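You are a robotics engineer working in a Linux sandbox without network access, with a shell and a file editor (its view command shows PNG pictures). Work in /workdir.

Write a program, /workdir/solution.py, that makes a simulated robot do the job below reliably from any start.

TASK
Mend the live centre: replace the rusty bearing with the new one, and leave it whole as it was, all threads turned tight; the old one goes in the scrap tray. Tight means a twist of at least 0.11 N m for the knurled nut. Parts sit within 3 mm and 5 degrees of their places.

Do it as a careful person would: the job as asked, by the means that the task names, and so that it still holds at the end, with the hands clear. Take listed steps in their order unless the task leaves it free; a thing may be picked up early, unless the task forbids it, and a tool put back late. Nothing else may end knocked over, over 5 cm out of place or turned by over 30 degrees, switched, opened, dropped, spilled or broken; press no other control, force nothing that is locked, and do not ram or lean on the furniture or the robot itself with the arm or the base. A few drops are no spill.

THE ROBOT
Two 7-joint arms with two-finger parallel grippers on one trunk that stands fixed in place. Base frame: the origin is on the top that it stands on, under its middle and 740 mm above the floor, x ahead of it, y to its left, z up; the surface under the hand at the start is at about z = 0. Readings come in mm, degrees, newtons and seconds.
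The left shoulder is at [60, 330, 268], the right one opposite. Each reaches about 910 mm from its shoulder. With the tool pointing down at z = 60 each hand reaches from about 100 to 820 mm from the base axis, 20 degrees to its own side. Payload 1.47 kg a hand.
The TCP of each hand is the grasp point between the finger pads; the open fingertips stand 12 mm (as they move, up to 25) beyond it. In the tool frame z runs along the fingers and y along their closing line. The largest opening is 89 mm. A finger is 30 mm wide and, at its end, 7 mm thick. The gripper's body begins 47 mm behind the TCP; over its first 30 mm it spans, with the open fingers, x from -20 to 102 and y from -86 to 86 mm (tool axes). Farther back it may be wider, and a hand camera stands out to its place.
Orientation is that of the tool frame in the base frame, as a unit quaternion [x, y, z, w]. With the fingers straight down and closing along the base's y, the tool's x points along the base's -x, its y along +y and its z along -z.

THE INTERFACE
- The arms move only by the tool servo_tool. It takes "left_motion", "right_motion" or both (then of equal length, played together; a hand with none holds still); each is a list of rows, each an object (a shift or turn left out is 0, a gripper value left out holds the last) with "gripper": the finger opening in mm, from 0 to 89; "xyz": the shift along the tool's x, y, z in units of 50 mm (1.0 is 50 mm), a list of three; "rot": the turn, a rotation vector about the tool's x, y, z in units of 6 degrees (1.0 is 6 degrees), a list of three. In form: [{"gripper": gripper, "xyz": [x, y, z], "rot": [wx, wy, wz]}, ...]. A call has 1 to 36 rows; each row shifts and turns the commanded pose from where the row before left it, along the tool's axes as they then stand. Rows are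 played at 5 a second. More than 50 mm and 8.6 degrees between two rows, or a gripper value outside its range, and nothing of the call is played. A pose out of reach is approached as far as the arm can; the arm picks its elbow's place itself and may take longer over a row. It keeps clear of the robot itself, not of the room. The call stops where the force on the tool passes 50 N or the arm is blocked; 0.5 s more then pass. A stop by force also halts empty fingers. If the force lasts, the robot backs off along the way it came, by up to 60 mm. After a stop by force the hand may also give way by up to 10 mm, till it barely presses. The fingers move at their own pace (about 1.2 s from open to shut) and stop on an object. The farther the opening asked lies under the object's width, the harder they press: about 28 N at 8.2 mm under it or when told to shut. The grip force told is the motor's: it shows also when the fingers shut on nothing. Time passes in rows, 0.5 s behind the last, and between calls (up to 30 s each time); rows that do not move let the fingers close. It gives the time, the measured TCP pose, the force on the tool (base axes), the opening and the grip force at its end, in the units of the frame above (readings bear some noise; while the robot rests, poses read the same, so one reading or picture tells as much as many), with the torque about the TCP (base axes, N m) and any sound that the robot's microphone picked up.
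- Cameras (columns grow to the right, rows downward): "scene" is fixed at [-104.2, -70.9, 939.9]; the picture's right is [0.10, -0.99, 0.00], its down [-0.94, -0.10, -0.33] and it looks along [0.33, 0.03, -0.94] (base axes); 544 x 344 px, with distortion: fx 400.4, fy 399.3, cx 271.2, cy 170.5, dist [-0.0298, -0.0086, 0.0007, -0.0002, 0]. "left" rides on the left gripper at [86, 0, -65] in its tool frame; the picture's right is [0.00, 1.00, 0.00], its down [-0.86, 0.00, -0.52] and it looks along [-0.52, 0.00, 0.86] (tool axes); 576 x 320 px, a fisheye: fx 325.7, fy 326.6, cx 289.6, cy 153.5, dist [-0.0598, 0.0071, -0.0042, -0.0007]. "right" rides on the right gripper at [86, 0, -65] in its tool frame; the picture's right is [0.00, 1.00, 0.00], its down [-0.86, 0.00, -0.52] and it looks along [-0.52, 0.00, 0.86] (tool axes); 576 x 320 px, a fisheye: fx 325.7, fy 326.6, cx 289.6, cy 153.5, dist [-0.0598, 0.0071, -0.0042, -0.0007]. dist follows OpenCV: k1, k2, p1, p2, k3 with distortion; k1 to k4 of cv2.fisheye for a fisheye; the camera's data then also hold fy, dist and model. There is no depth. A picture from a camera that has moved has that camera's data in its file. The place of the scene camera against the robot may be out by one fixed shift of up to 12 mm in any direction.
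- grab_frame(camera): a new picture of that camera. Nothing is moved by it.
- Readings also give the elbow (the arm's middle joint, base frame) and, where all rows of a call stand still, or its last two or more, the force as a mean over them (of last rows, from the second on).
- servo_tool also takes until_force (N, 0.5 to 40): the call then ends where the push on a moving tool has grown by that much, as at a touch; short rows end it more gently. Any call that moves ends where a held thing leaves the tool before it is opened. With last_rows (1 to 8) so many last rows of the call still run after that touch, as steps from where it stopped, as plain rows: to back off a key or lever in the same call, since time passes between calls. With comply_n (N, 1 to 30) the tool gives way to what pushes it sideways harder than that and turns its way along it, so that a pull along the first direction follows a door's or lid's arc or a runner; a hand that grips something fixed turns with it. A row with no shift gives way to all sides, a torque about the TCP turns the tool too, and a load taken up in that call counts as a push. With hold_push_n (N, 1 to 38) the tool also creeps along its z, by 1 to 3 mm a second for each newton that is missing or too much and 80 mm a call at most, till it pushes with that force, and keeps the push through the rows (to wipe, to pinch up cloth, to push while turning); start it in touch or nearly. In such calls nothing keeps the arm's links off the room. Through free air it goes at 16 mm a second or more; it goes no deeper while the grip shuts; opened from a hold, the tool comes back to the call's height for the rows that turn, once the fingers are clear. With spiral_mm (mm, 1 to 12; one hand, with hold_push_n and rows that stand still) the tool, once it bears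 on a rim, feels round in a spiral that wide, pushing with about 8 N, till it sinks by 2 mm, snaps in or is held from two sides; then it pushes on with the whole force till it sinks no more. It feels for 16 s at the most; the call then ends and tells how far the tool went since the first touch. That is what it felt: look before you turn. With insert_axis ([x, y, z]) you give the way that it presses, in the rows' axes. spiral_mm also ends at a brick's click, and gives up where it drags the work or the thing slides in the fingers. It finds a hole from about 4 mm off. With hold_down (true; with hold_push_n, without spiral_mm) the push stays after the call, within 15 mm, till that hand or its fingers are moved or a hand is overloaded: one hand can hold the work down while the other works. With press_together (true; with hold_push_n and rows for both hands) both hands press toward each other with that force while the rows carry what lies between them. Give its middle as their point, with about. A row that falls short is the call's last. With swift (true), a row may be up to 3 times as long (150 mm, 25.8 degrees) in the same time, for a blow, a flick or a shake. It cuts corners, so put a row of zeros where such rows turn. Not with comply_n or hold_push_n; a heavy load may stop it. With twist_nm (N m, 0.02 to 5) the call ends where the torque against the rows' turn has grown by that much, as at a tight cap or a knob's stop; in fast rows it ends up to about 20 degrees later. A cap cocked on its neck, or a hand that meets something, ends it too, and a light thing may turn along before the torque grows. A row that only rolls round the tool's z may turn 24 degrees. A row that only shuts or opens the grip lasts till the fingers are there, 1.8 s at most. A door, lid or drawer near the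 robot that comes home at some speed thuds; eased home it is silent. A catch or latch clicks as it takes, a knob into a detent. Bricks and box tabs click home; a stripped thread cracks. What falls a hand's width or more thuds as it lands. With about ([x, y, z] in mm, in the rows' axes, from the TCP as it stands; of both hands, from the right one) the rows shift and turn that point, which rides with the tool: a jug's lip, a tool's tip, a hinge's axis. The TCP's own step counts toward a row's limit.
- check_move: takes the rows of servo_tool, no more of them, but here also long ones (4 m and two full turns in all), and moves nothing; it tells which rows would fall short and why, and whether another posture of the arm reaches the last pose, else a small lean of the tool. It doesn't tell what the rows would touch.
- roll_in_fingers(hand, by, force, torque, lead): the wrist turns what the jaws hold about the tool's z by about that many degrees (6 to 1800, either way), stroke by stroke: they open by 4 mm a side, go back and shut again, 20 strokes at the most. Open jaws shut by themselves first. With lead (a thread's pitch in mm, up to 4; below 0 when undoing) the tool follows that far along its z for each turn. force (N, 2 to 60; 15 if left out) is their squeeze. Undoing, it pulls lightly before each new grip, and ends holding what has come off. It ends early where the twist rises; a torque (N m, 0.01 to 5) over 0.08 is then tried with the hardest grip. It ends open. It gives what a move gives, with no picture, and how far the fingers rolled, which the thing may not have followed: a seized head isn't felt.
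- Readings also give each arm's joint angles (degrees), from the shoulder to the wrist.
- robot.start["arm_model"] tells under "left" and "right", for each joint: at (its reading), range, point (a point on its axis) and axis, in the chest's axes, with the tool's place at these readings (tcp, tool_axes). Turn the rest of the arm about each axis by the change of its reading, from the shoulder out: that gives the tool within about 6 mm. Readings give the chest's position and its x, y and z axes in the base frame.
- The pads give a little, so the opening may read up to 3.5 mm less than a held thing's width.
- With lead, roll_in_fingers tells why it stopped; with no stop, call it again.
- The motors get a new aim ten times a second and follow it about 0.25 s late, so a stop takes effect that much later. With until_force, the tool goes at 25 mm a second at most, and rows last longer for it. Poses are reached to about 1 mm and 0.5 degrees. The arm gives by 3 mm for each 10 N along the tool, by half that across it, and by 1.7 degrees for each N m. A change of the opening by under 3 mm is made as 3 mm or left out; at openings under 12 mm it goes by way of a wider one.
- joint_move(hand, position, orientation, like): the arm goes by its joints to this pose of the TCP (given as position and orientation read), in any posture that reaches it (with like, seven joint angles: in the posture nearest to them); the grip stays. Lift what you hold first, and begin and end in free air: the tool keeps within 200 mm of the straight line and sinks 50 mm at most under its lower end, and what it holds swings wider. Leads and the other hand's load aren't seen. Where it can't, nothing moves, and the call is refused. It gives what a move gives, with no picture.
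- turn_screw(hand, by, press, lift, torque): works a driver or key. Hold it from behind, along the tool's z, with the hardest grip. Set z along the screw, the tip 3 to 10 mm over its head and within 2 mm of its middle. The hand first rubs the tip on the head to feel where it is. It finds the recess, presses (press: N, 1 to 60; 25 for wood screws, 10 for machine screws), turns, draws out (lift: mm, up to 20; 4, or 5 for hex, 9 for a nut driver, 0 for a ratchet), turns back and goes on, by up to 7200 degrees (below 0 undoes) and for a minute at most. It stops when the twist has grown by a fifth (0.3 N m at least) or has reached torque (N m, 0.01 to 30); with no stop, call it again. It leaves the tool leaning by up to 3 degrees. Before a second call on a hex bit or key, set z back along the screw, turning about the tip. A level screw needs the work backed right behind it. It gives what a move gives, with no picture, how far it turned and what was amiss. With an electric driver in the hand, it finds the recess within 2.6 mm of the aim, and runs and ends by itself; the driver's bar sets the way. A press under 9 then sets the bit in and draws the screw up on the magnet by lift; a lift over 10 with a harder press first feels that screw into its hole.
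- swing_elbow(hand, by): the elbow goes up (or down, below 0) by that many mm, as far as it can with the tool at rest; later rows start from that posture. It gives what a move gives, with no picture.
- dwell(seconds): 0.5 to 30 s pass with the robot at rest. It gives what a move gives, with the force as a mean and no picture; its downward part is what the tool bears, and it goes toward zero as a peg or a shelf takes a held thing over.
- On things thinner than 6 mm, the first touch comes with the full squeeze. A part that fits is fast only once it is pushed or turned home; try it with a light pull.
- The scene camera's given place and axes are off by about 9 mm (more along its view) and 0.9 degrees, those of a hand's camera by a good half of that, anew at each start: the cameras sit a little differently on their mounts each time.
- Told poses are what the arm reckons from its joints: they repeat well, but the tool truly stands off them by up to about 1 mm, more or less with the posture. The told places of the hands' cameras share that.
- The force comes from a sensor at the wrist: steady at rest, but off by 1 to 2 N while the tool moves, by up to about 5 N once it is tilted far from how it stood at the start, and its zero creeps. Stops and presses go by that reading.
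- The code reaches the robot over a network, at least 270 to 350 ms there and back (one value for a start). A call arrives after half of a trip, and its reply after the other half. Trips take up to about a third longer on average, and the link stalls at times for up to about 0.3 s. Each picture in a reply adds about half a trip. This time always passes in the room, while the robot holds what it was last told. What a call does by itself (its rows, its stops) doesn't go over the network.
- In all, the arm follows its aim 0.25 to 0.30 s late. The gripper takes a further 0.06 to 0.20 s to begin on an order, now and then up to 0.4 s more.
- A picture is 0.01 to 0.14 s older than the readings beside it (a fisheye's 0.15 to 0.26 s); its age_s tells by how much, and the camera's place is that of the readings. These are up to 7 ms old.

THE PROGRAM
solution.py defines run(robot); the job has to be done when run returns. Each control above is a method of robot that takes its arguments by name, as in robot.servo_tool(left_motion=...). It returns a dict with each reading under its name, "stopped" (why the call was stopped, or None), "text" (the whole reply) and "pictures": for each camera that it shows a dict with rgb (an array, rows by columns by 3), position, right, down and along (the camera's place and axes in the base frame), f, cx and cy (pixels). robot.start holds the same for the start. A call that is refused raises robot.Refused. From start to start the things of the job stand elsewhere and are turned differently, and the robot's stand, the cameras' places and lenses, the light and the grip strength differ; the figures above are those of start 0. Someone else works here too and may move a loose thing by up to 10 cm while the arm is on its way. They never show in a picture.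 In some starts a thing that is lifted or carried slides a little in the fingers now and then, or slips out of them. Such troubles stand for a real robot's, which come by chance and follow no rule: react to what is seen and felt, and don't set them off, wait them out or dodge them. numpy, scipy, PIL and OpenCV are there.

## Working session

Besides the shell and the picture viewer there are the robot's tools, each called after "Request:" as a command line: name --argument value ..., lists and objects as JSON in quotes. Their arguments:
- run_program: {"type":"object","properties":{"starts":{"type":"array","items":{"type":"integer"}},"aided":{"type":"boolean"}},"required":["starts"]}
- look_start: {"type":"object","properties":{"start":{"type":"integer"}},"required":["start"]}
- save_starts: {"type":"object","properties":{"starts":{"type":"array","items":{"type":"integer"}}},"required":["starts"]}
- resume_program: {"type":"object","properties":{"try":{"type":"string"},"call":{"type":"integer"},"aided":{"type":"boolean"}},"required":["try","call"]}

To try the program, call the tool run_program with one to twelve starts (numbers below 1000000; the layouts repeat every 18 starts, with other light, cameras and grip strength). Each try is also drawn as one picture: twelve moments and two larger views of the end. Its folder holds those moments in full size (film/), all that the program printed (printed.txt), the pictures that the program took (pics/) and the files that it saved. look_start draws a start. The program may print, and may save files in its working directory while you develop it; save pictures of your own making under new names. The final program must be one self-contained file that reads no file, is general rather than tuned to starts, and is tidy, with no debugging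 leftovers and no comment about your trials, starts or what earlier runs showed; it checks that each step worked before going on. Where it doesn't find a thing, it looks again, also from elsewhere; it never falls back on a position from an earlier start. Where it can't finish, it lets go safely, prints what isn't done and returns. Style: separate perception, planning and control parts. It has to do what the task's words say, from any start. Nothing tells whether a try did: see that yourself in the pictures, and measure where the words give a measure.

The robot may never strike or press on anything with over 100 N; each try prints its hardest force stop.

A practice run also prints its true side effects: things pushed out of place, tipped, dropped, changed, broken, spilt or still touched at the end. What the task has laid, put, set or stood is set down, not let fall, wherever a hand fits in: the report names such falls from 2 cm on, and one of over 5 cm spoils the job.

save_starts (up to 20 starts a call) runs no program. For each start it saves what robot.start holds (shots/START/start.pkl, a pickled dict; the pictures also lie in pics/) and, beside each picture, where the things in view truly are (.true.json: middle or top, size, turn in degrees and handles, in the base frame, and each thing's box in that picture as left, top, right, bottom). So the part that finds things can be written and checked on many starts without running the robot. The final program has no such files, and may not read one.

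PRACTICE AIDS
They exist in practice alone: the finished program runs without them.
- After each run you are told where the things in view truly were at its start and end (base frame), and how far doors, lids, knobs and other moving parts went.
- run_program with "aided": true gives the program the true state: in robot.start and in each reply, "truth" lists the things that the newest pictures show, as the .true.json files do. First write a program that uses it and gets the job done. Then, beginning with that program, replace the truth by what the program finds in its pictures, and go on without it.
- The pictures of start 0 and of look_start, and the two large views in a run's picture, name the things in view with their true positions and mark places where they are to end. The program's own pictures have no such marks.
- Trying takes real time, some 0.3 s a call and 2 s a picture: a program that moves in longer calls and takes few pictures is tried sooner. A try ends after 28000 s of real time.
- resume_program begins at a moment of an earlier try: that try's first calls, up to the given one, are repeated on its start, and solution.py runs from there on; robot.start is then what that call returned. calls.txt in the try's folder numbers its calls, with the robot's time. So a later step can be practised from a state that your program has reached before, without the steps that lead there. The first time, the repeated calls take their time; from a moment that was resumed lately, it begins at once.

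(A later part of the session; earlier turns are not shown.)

```bash
cd /workdir && wc -l src/*.py && cat build.sh && cat src/c_planning.py
```

```text
   240 src/a_model.py
   511 src/b_perception.py
   321 src/c_planning.py
   181 src/d_control.py
   702 src/e_job.py
  1955 total
#!/bin/bash
cd /workdir; cat src/a_model.py src/b_perception.py src/c_planning.py src/d_control.py src/e_job.py > final.py
if [ "$1" = final ]; then cp final.py solution.py; else cat final.py dev/hooks.py $1 > solution.py; fi
python3 -c "import solution" && rm -f log.txt; wc -l final.py


# ======================================================================================
# Planning: where the hands can go, and by which way
# ======================================================================================

HEADINGS = np.arange(0.0, 360, 10)
MAX_TWIST = 135         # of the hand against its arm; the last joint ends not far beyond
LEAN_RANGE = (-25, 50)  # beyond it the camera or the wrist comes down on the bench
CLUTTER_TOP = 275       # the things on the bench are lower than this


class Linkage:
    """The geometry of one arm."""
    FLANGE, WRIST_OFFSET, WRIST_RADIUS, WRIST_RANGE = 247, 76, 60, (135, 632)

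    def __init__(self, start, name):
        model = start['arm_model'][name]
        chest, axes = np.array(start['chest position']), np.array(start['chest axes'])
        self.rest = np.array(model['at'])
        self.points, self.hinges = np.array(model['point']) @ axes + chest, unit(np.array(model['axis']) @ axes)
        self.tcp = np.array(model['tcp']) @ axes + chest
        self.tool = Rotation.from_matrix((np.array(model['tool_axes']) @ axes).T).as_matrix()
        self.shoulder = self.points[1]
        self.inward = self.hinges[0][2]  # the compass sense in which the first joint counts
        outward = float(bearing_of(self.tcp - self.shoulder))
        self.home_swing = self.inward * outward  # the hand starts in free air, this far inward from straight ahead
        self.home = Pose(at_height(self.shoulder + 350 * direction(outward), 400), outward)

    def forward(self, joints):
        tcp, axes = self.tcp, self.tool
        for point, hinge, angle in reversed(list(zip(self.points, self.hinges, joints - self.rest))):
            turn = turn_matrix(hinge * angle)
            tcp, axes = point + turn @ (tcp - point), turn @ axes
        return tcp, axes

    def twist(self, tcp, heading):
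        return wrap(heading - bearing_of(tcp - self.shoulder))

    def wrist(self, tcps, axes):
        along = axes[..., 2]
        flange = tcps - self.FLANGE * along - self.shoulder
        return self.shoulder + flange - self.WRIST_OFFSET * unit(flange - along * (flange * along).sum(-1, keepdims=True))

    def slack(self, tcps, axes):
        """How far the wrist is from the ends of its reach; below zero out of reach."""
        distance = np.linalg.norm(self.wrist(tcps, axes) - self.shoulder, axis=-1)
        return np.minimum(distance - self.WRIST_RANGE[0], self.WRIST_RANGE[1] - distance)

    def slack_above(self, point, height):
        return self.slack(np.asarray(point) * (1, 1, 0) + height * UP, tool_axes(0.0))

    def sweep(self, start, goal, count=12):
        """Poses from start to goal that go round the arm's own column and keep its twist in range."""
        def polar(pose):
            offset = pose.tcp - self.shoulder
            return np.array([np.hypot(*offset[:2]), bearing_of(offset), offset[2], self.twist(pose.tcp, pose.heading), pose.lean])

        return [Pose(self.shoulder + radius * direction(angle) + height * UP, angle + twist, lean)
                for radius, angle, height, twist, lean in np.linspace(polar(start), polar(goal), count + 1)[1:]]


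def ready_posture(swing):
    """Joint angles with the hand high over the bench and pointing down, the arm swung inward by this much."""
    return np.array([swing, -22, 0, 106, 0, 96, 0.0])


def folded_posture(swing):
    """Joint angles with the hand drawn up and in, and the bulge of the shoulder turned away from the bench."""
    first = min(swing + 160, 105)
    return np.array([first, -6, swing - first, 40, 0, 140 + 6 * math.cos(math.radians(swing - first)), 0])


def hand_discs(opening):
    """Discs (x, y, z, radius in the tool frame) that cover fingers, body, wrist and camera."""
    tip, half = finger_reach(opening), opening / 2
    finger = [(-10, 4, tip, 5), (0, 4, tip, 5), (10, 4, tip, 5), (-7, 8, tip - 18, 9), (7, 8, tip - 18, 9),
              (0, 14, tip - 40, 18), (0, 22, -40, 22)]
    return np.array([(x, side * (half + y), z, radius) for side in (-1, 1) for x, y, z, radius in finger] +
                    [(0, 0, -47, 22), (0, 0, -80, 45), (0, 0, -100, 58), (0, 0, -200, 60),
                     (CAMERA_OFFSET, 0, -47, 26), (65, 0, -90, 30)])


def approach_opening(thing):
    """The opening with which the fingers go round a part, or round a hold on it."""
    return thing.width + 16


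def grasp_hold(part, lean):
    """How an upright part is to sit in fingers with this lean, their lowest corner short of its underside."""
    up = tool_axes(0.0, lean).T @ UP
    tip = np.array([0, 0, finger_reach(part.width)])
    corner = tip - np.sign(up[0]) * np.array([FINGER_HALF_WIDTH, 0, 0])
    contact = tip + (corner - tip) * np.interp(abs(lean), (0, 10, 25, 40), (0, 0.35, 0.35, 0.6))
    return Hold(part, Place(contact + up * (part.height / 2 - part.tips - (contact - corner) @ up), up))


def grasp_pose(part, place, heading, lean, width):
    """The pose that takes a loose part with the fingers this far apart."""
    if place.tilt < 8:
        return grasp_hold(part, lean).pose_for(place.middle, heading, lean)
    axes = tool_axes(heading, lean)
    tip = place.middle + 0.6 * part.radius * axes[:, 2]
    lowest = tip[2] - FINGER_HALF_WIDTH * abs(axes[2, 0])
    rise = max(0.0, place.middle[2] - part.depth(place.axis) + 2 - lowest)
    return Pose(tip + rise * UP - finger_reach(width) * axes[:, 2], heading, lean)


def hold_from(part, place, pose):
    """How the part will sit in the fingers when they shut on it at this pose."""
    axis = place.axis @ pose.axes
    axis = unit(axis * ((0, 1, 0) if abs(axis[1]) > 0.7 else (1, 0, 1)))
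    if not part.one_way and abs(wrap(math.degrees(math.atan2(axis[0], -axis[2])) - np.mean(LEAN_RANGE))) > 90:
        axis = -axis
    return Hold(part, Place((place.middle - pose.tcp) @ pose.axes * (1, 0, 1), axis))


class Planner(Scene):
    """Picks poses, places and routes that keep clear of what is in the scene."""

    def __init__(self, *scene):
        super().__init__(*scene)
        self.parked_hand = None  # where the idle hand hangs
        self.blocked = []        # points on the bench where something unseen was felt
        self.dead_ends = []      # poses that a hand was stopped on its way to

    # ---- free room

    def obstacles(self, without=(), stand=True):
        """(distance function, top) for everything that is in the way."""
        def cylinder(middle, radius):
            return lambda points: level_distance(points, middle) - radius

        found = [(self.to_clutter, CLUTTER_TOP), (self.to_wall, math.inf),
                 (lambda points: np.abs(self.tray.distance(points) + 1.5) - 1.5, TRAY_TOP)]
        found += [(cylinder(column, COLUMN_RADIUS), math.inf) for column in self.columns]
        found += [(cylinder(place.middle, part.radius + 3 * (place.tilt > 10)), place.middle[2] + part.depth(-place.axis))
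                  for part, place in self.loose.items() if part not in without]
        found += [(cylinder(point, 15), 15) for point in self.blocked]
        if stand:
            found += [(self.stand.plate.distance, PLATE_TOP)]
            found += [(cylinder(self.stand.middle, radius), top) for radius, _, top in STAND_SOLIDS]
            found += [(cylinder(self.stand.middle, part.radius), part.seat + part.height) for part in self.stack]
        return found

    def clearance(self, linkage, tcps, axes, opening, hold=None, headroom=1.0, **which):
        """The least level distance between hand or wrist and anything that reaches up or down to them."""
        discs = hand_discs(opening)
        centres = tcps[..., None, :] + np.einsum('...ij,dj->...di', axes, discs[:, :3])
        radii = discs[:, 3]
        bottoms = centres[..., 2] - radii * np.abs(axes[..., 2, 0])[..., None]
        bodies = [(linkage.wrist(tcps, axes), linkage.WRIST_RADIUS, linkage.WRIST_RADIUS)]
        if hold:
            bodies.append((tcps + axes @ hold.place.middle, hold.part.radius, hold.part.depth(unit(hold.place.axis * (1, 1, -1)))))
        for middles, radius, depth in bodies:
            centres, radii = np.concatenate([centres, middles[..., None, :]], -2), np.append(radii, radius)
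            bottoms = np.concatenate([bottoms, middles[..., 2:] - depth], -1)
        rooms = [np.where(bottoms < top + headroom, distance(centres) - radii, 500) for distance, top in self.obstacles(**which)]
        if self.parked_hand is not None:
            rooms.append(np.where(centres[..., 2] + 130 > self.parked_hand[2], level_distance(centres, self.parked_hand) - 110 - radii, 500))
        return np.min(rooms, (0, -1))

    # ---- poses

    def costs(self, linkage, now, tcps, headings, leans, opening, **which):
        """What each pose costs: tight room and a twisted or stretched arm weigh most. Out of reach is infinite."""
        axes = tool_axes(headings, np.broadcast_to(leans, np.shape(headings)))
        room, slack = self.clearance(linkage, tcps, axes, opening, **which), linkage.slack(tcps, axes)
        twist = linkage.twist(tcps, headings)
        cost = (2 * np.maximum(16 - room, 0) + 20 * np.maximum(2 - room, 0) + 0.5 * np.maximum(25 - slack, 0)
                + 0.3 * np.maximum(np.abs(twist) - 95, 0) + 0.05 * np.abs(twist - linkage.twist(now.tcp, now.heading)))
        for end in self.dead_ends:
            cost += 60 * (np.linalg.norm(tcps - end.tcp, axis=-1) < 40) * (np.abs(wrap(2 * (headings - end.heading))) < 50)
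        return np.where((slack > 0) & (np.abs(twist) <= MAX_TWIST) & (room > -25), cost, math.inf)

    @staticmethod
    def ranked(poses, costs, count=5):
        """The cheapest poses that differ from each other."""
        chosen = []
        for index in np.argsort(costs)[:min(600, np.isfinite(costs).sum())]:
            pose = poses(index)
            if not any(map(pose.is_like, chosen)):
                chosen.append(pose)
                if len(chosen) == count:
                    break
        return chosen

    def viewpoints(self, linkage, now, target, height, heading=None, opening=FULL_OPENING):
        """Poses from which the camera has the target well in view, best first."""
        options = grid(around(200, 25), around(200, 25), HEADINGS[::2])
        offsets, headings = options * (1, 1, 0), options[:, 2]
        tcps = at_height(target, height) + offsets
        ahead = ((offsets * direction(headings)).sum(-1) + CAMERA_OFFSET) / (height + 65)
        aside = np.abs((offsets * direction(headings + 90)).sum(-1)) / (height + 65)
        cost = self.costs(linkage, now, tcps, headings, 0.0, opening) + 20 * aside + 25 * np.abs(ahead - 0.42)
        if heading is not None:
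            cost += 0.4 * np.abs(wrap(headings - heading))
        cost[(ahead < 0.18) | (ahead > 0.9) | (aside > 0.6)] = math.inf
        return self.ranked(lambda i: Pose(tcps[i], headings[i]), cost)

    def grasps(self, linkage, now, part, place, lean):
        """Poses that take a loose part, best first. It is taken across its width: an upright part at the given lean,
        any other so that leaning the hand brings it as near upright as it goes. Where room is short, it may be
        taken at another lean, off the middle of the pads or, if it lies on its side, by its faces."""
        along = bearing_of(place.axis) + np.array([0, 180.0])
        ways = [(part.width, HEADINGS if place.tilt < 8 or place.tilt > 165 else along)]
        if 60 < place.tilt < 120:
            ways.append((part.height, along + 90))
        poses, costs = [], []
        for width, headings in ways:
            options, extra = [], []
            for heading, own in grid(headings, np.union1d([LEAN_RANGE[0], -10, 0, 10, 20, 30, 40], [lean])):
                pose = grasp_pose(part, place, heading, own, width)
                hold = hold_from(part, place, pose)
                left_over = abs(wrap(hold.upright_lean - np.clip(hold.upright_lean, *LEAN_RANGE)))
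                cost = 100 if hold.by_faces else 1.5 * min(abs(hold.upright_lean - lean), 25) + left_over
                for offset in (0, -5, 5, -10, 10):
                    options.append(pose.shifted(offset * direction(heading)))
                    extra.append(cost + 0.3 * abs(own - lean) + 0.4 * offset ** 2 + 2 * abs(offset))
            tcps, headings, leans = (np.array([getattr(pose, key) for pose in options]) for key in ('tcp', 'heading', 'lean'))
            poses += options
            costs.append(self.costs(linkage, now, tcps, headings, leans, width + 16, without=[part]) + extra)
        return self.ranked(poses.__getitem__, np.concatenate(costs))

    def layings(self, linkage, now, hold, spots, spot_costs):
        """Poses that set the held part down on one of the spots (points on a floor), best first."""
        lean = float(np.clip(hold.upright_lean, *LEAN_RANGE))
        best = np.argsort(spot_costs)[:min(250, np.isfinite(spot_costs).sum())]
        index, headings = grid(best, HEADINGS).T
        index = index.astype(int)
        axes = tool_axes(headings, np.full_like(headings, lean))
        tcps = spots[index] + hold.part.depth(tool_axes(0.0, lean) @ hold.place.axis) * UP - axes @ hold.place.middle
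        cost = self.costs(linkage, now, tcps, headings, lean, approach_opening(hold.part), without=[hold.part]) + spot_costs[index]
        cost += 0.01 * abs(lean) * np.abs(linkage.twist(tcps, headings)) * (abs(lean) > 25)
        return self.ranked(lambda i: Pose(tcps[i], headings[i], lean), cost)

    def free_layings(self, linkage, now, hold, takers, near):
        """The same for roomy spots on the mat, near a point and well in reach of all the takers."""
        spots = at_height(near, 0) + grid(around(480, 12), around(480, 12), [0])
        room = np.min([distance(spots) for distance, _ in self.obstacles(without=[hold.part])], 0) - hold.part.radius
        slack = np.min([taker.slack_above(spots, height) for taker in [linkage, *takers] for height in (25, 110)], 0)
        cost = 0.12 * level_distance(spots, near) + 0.8 * np.maximum(55 - room, 0) + 0.4 * np.maximum(50 - slack, 0)
        cost += 0.2 * np.maximum(130 - self.to_clutter(spots), 0)
        cost += 0.2 * np.maximum(210 - np.min([level_distance(spots, column) for column in self.columns], 0), 0)
        if abs(hold.upright_lean) > 25:
            cost += 0.3 * np.maximum(430 - level_distance(spots, linkage.shoulder), 0) + 0.3 * np.maximum(120 - room, 0)
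        cost[(room < 22) | (slack < 8) | (self.tray.distance(spots) < 0)] = math.inf
        return self.layings(linkage, now, hold, spots, cost)

    def tray_layings(self, linkage, now, hold):
        spots = at_height(self.tray.middle, TRAY_FLOOR) + grid(around(60, 6), around(60, 6), [0])
        room = -self.tray.distance(spots) - hold.part.radius
        return self.layings(linkage, now, hold, spots, np.where(room > 14, 0.3 * level_distance(spots, self.tray.middle), math.inf))

    def spindle_window(self, linkage, part, lean, margin=3):
        """The widest run of headings at which the hand can work on this part of the stack."""
        headings = bearing_of(self.stand.middle - linkage.shoulder) + np.arange(-110.0, 111, 5)
        axes = tool_axes(headings, np.full_like(headings, lean))
        low = part.seated(self.stand.middle).middle - axes @ grasp_hold(part, lean).place.middle
        high = low + (TIP_TOP + 12 - part.seat) * UP
        good = np.all([(self.clearance(linkage, tcps, axes, part.width + 10, stand=False) > margin) & (linkage.slack(tcps, axes) > 0)
                       for tcps in (low, high)], 0)
        runs = [run for run in np.split(np.arange(len(good)), np.nonzero(np.diff(good))[0] + 1) if good[run[0]]]
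        return headings[max(runs, key=len, default=[])]

    def working_lean(self, linkage):
        """The least lean at which the hand has room at the spindle; None if it has none."""
        for lean in (0.0, -10.0, -15.0, -20.0, 10.0):
            if len(self.spindle_window(linkage, NUT, lean)) >= 13 and len(self.spindle_window(linkage, CONE, lean)) >= 3:
                return lean
        return None

    def spindle_poses(self, linkage, now, hold, bottom):
        """Poses that hold the part upright on the spindle's axis with its underside at this height."""
        window = self.spindle_window(linkage, hold.part, hold.upright_lean, margin=0)
        middle = at_height(self.stand.middle, bottom + hold.part.height / 2)
        poses = [hold.pose_for(middle, heading, hold.upright_lean) for heading in window]
        if not poses:
            return []
        cost = self.costs(linkage, now, np.array([pose.tcp for pose in poses]), window, hold.upright_lean,
                          approach_opening(hold.part), stand=False)
        return self.ranked(poses.__getitem__, cost + 0.06 * np.abs(window - window.mean()))

    # ---- routes

    def routes(self, linkage, start, goal, opening, hold=None):
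        """Ways from one pose to another, clear and low ones first: up, round by a via point, and down."""
        def room_along(poses):
            tcps, axes = np.array([pose.tcp for pose in poses]), np.array([pose.axes for pose in poses])
            return self.clearance(linkage, tcps, axes, opening, hold, headroom=6), linkage.slack(tcps, axes)

        needed = min(10.0, room_along([start, goal])[0].min() - 1)
        lowest = min(start.tcp[2], goal.tcp[2])
        heights = {max(start.tcp[2], goal.tcp[2])} | {h for h in (110, 160, 220, 310) if h > lowest}
        middle = linkage.sweep(start, goal, 2)[0]
        turns = [linkage.twist(pose.tcp, pose.heading) for pose in (start, goal)]
        detours = [np.zeros(3)] + [size * direction(angle) for size in (70, 150) for angle in np.arange(0.0, 360, 45)]
        options = sorted(((height, detour, share) for height in heights for detour in detours for share in (0.5, 0, 1)),
                         key=lambda option: abs(option[0] - max(start.tcp[2], goal.tcp[2])) + np.linalg.norm(option[1]) + 40 * (option[2] != 0.5))
        tight = []
        for height, detour, share in options:
            tcp = at_height(middle.tcp + detour, height)
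            via = Pose(tcp, bearing_of(tcp - linkage.shoulder) + np.interp(share, (0, 1), turns), np.interp(share, (0, 1), (start.lean, goal.lean)))
            first, last = (pose.at_height(max(height, pose.tcp[2])) for pose in (start, goal))
            legs = [[first], linkage.sweep(first, via, 6) + linkage.sweep(via, last, 6), [goal]]
            room, slack = room_along(linkage.sweep(start, first, 3) + legs[1] + linkage.sweep(last, goal, 3))
            if slack.min() > -8 and room.min() >= needed:
                yield legs
            elif slack.min() > -8 and room.min() > min(needed, 0.0) - 4:
                tight.append((room.min(), legs))
        yield from (legs for _, legs in sorted(tight, key=lambda entry: -entry[0]))

    def parking_swing(self, linkage):
        """How far outward the folded arm can swing while its hand stays over the bench."""
        discs, swing = hand_discs(FULL_OPENING), linkage.home_swing
        while swing > -80:
            tcp, axes = linkage.forward(folded_posture(swing - 5))
            if (self.to_wall(tcp + discs[:, :3] @ axes.T) < discs[:, 3]).any():
                break
            swing -= 5
        return swing
```

```bash
cd /workdir && cat src/d_control.py
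```

```text
# ======================================================================================
# Control: moving one arm and feeling with it
# ======================================================================================

class Setback(Exception):
    """A step didn't work, but may be tried again."""


class Stopped(Setback):
    """A move in what seemed free air ended early."""


class Slipped(Setback):
    """The held part left the fingers."""


class Arm:
    """One arm. It keeps track of the commanded pose, since the robot takes relative rows only."""
    SIDE_STIFFNESS = 6.5  # N per mm
    STILL = [{}, {}]

    def __init__(self, robot, name):
        self.robot, self.name = robot, name
        self.linkage, self.camera = Linkage(robot.start, name), Camera()
        self.hold = None
        self.parked = False
        self._read(robot.start)
        self._aim = self.tcp, self.axes

    def _read(self, reply):
        self.tcp, self.force, self.torque, self.joints, self.opening = (
            np.array(reply[f'{self.name}_{key}'], float) for key in
            ('position', 'contact_force', 'ft_torque', 'joint angles', 'opening'))
        self.axes = Rotation.from_quat(reply[f'{self.name}_orientation']).as_matrix()

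    @property
    def pose(self):
        return Pose(self.tcp, float(bearing_of(self.axes[:, 0])), math.degrees(math.asin(self.axes[2, 0])))

    @property
    def aimed(self):
        """The commanded pose; under load it differs from the measured one."""
        tcp, axes = self._aim
        return Pose(tcp, float(bearing_of(axes[:, 0])), math.degrees(math.asin(axes[2, 0])))

    @property
    def winding(self):
        """To which side the wrist is wound: 1 for anticlockwise seen from above, else -1."""
        return 1 if self.linkage.inward * self.joints[6] < 0 else -1

    @property
    def held_place(self):
        return Place(self.tcp + self.axes @ self.hold.place.middle, self.axes @ self.hold.place.axis)

    @property
    def held_bottom(self):
        return self.held_place.middle[2] - self.hold.part.depth(self.held_place.axis)

    def look(self):
        picture = self.robot.grab_frame(camera=self.name)['pictures'][self.name]
        return View(picture, self.camera, self.tcp, self.axes, float(self.opening), self.hold)

    # ---- rows

    def _rows(self, poses, step, turn_step=8.4):
        """Rows that lead from the commanded pose through the poses in steps of at most this size."""
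        (tcp, axes), rows = self._aim, []
        for pose in poses:
            shift, turn = pose.tcp - tcp, Rotation.from_matrix(axes.T @ pose.axes).as_rotvec(degrees=True)
            count = max(1, math.ceil(np.linalg.norm(shift) / step - 1e-6), math.ceil(np.linalg.norm(turn) / turn_step))
            for _ in range(count):
                rows.append({'xyz': (shift @ axes / count / 50).tolist(), 'rot': (turn / count / 6).tolist()})
                axes = axes @ turn_matrix(turn / count)
            tcp = pose.tcp
        return rows

    def play(self, rows, **options):
        """Play rows and tell whether they were stopped. Raises Slipped if the held part is gone."""
        for first in range(0, len(rows), 36):
            reply = self.robot.servo_tool(**{f'{self.name}_motion': rows[first:first + 36]}, **options)
            self._read(reply)
            tcp, axes = self._aim
            for row in rows[first:first + 36]:
                tcp = tcp + axes @ (50 * np.array(row.get('xyz', (0, 0, 0))))
                axes = axes @ turn_matrix(6 * np.array(row.get('rot', (0, 0, 0))))
            lost_track = reply['stopped'] or np.linalg.norm(tcp - self.tcp) > 12
            self._aim = (self.tcp, self.axes) if lost_track else (tcp, axes)
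            if self.hold and ('left the tool' in (reply['stopped'] or '') or self.opening < self.hold.width - 7):
                raise Slipped(f'the {self.hold.part.name} slipped out of the fingers')
            if lost_track:
                return True
        return False

    def _resync(self, share):
        """In free air the measured pose scatters about the commanded one: let the record follow it."""
        tcp, axes = self._aim
        turn = Rotation.from_matrix(axes.T @ self.axes).as_rotvec(degrees=True)
        self._aim = tcp + share * (self.tcp - tcp), axes @ turn_matrix(share * turn)

    # ---- moves in free air

    def can_pass(self, poses):
        """Ask the robot whether it can go through these poses."""
        reply = self.robot.check_move(**{f'{self.name}_motion': self._rows(poses, 1000, 90)[:36]})
        return not any('short' in key for key in reply)

    def follow(self, legs):
        """Go along the legs (lists of poses) with a halt between them; gently when something is held."""
        rows, (start, aim) = [], (self._aim, self._aim)
        for leg in legs:
            if len(leg) > 1 or np.linalg.norm(leg[0].tcp - aim[0]) > 1 or leg is legs[-1]:
                rows += self._rows(leg, 20 if self.hold else 35) + [{}]
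                self._aim = aim = leg[-1].tcp, leg[-1].axes
        self._aim = start
        stopped, goal = self.play(rows + [{}]), legs[-1][-1]
        if stopped or np.linalg.norm(self.tcp - goal.tcp) > 6 or np.trace(self.axes.T @ goal.axes) < 2.995:
            self._resync(1)
            raise Stopped(f'the {self.name} hand did not get where it was sent')
        self._resync(0.5)

    def move(self, pose):
        self.follow([[pose]])

    def settle(self, pose, tolerance=0.45):
        """Go to a pose nearby and correct the last fraction of a millimetre."""
        for _ in range(4):
            self.move(pose)
            if level_distance(self.tcp, pose.tcp) < tolerance:
                break

    def assume(self, posture):
        """Go by the joints to a posture, in stages so short that the hand keeps to its arc."""
        start = self.joints
        count = max(1, math.ceil(max(np.abs(posture - start)[:6].max(), abs((posture - start)[[0, 2]].sum())) / 50))
        for joints in np.linspace(start, posture, count + 1)[1:]:
            tcp, axes = self.linkage.forward(joints)
            try:
                reply = self.robot.joint_move(hand=self.name, position=tcp.tolist(), like=joints.tolist(),
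                                              orientation=Rotation.from_matrix(axes).as_quat().tolist())
            except self.robot.Refused:
                return
            self._read(reply)
            self._resync(1)
            if reply['stopped']:
                raise Stopped(f'the {self.name} arm met something')

    # ---- moves in touch

    def feel(self, poses, step, turn_step=8.4, **options):
        """Go through the poses where a touch is expected; tells whether the move was stopped."""
        return self.play(self._rows(poses, step, turn_step) + self.STILL, **options)

    def lower(self, distance, step=1.0, force=3.0):
        """Go straight down, or up for a distance below zero, till a touch; tells whether there was one."""
        return self.feel([self.aimed.shifted(-distance * UP)], step, until_force=force)

    def yield_sideways(self, zero):
        """Give way to a level force that has built up since the force read `zero`; returns the shift."""
        shift = (self.force - zero) * (1, 1, 0) / self.SIDE_STIFFNESS
        if np.linalg.norm(shift) < 0.35:
            return np.zeros(3)
        self.feel([self.aimed.shifted(shift)], 1.0)
        return shift

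    # ---- fingers

    def open(self, opening):
        self.hold = None
        if abs(self.opening - opening) > 2:
            self.play([{'gripper': float(opening)}, {}])

    def shut_on(self, hold):
        """Shut the fingers with their full squeeze, and check by the opening that they have the part."""
        self.play([{'gripper': max(0.0, hold.width - 14.0)}] + self.STILL)
        if not -4.5 < self.opening - hold.width < 2.5:
            found = float(self.opening)
            self.open(approach_opening(hold.part))
            raise Setback(f'the fingers shut to {found:.0f} mm, not on the {hold.part.name}')
        self.hold = hold
```

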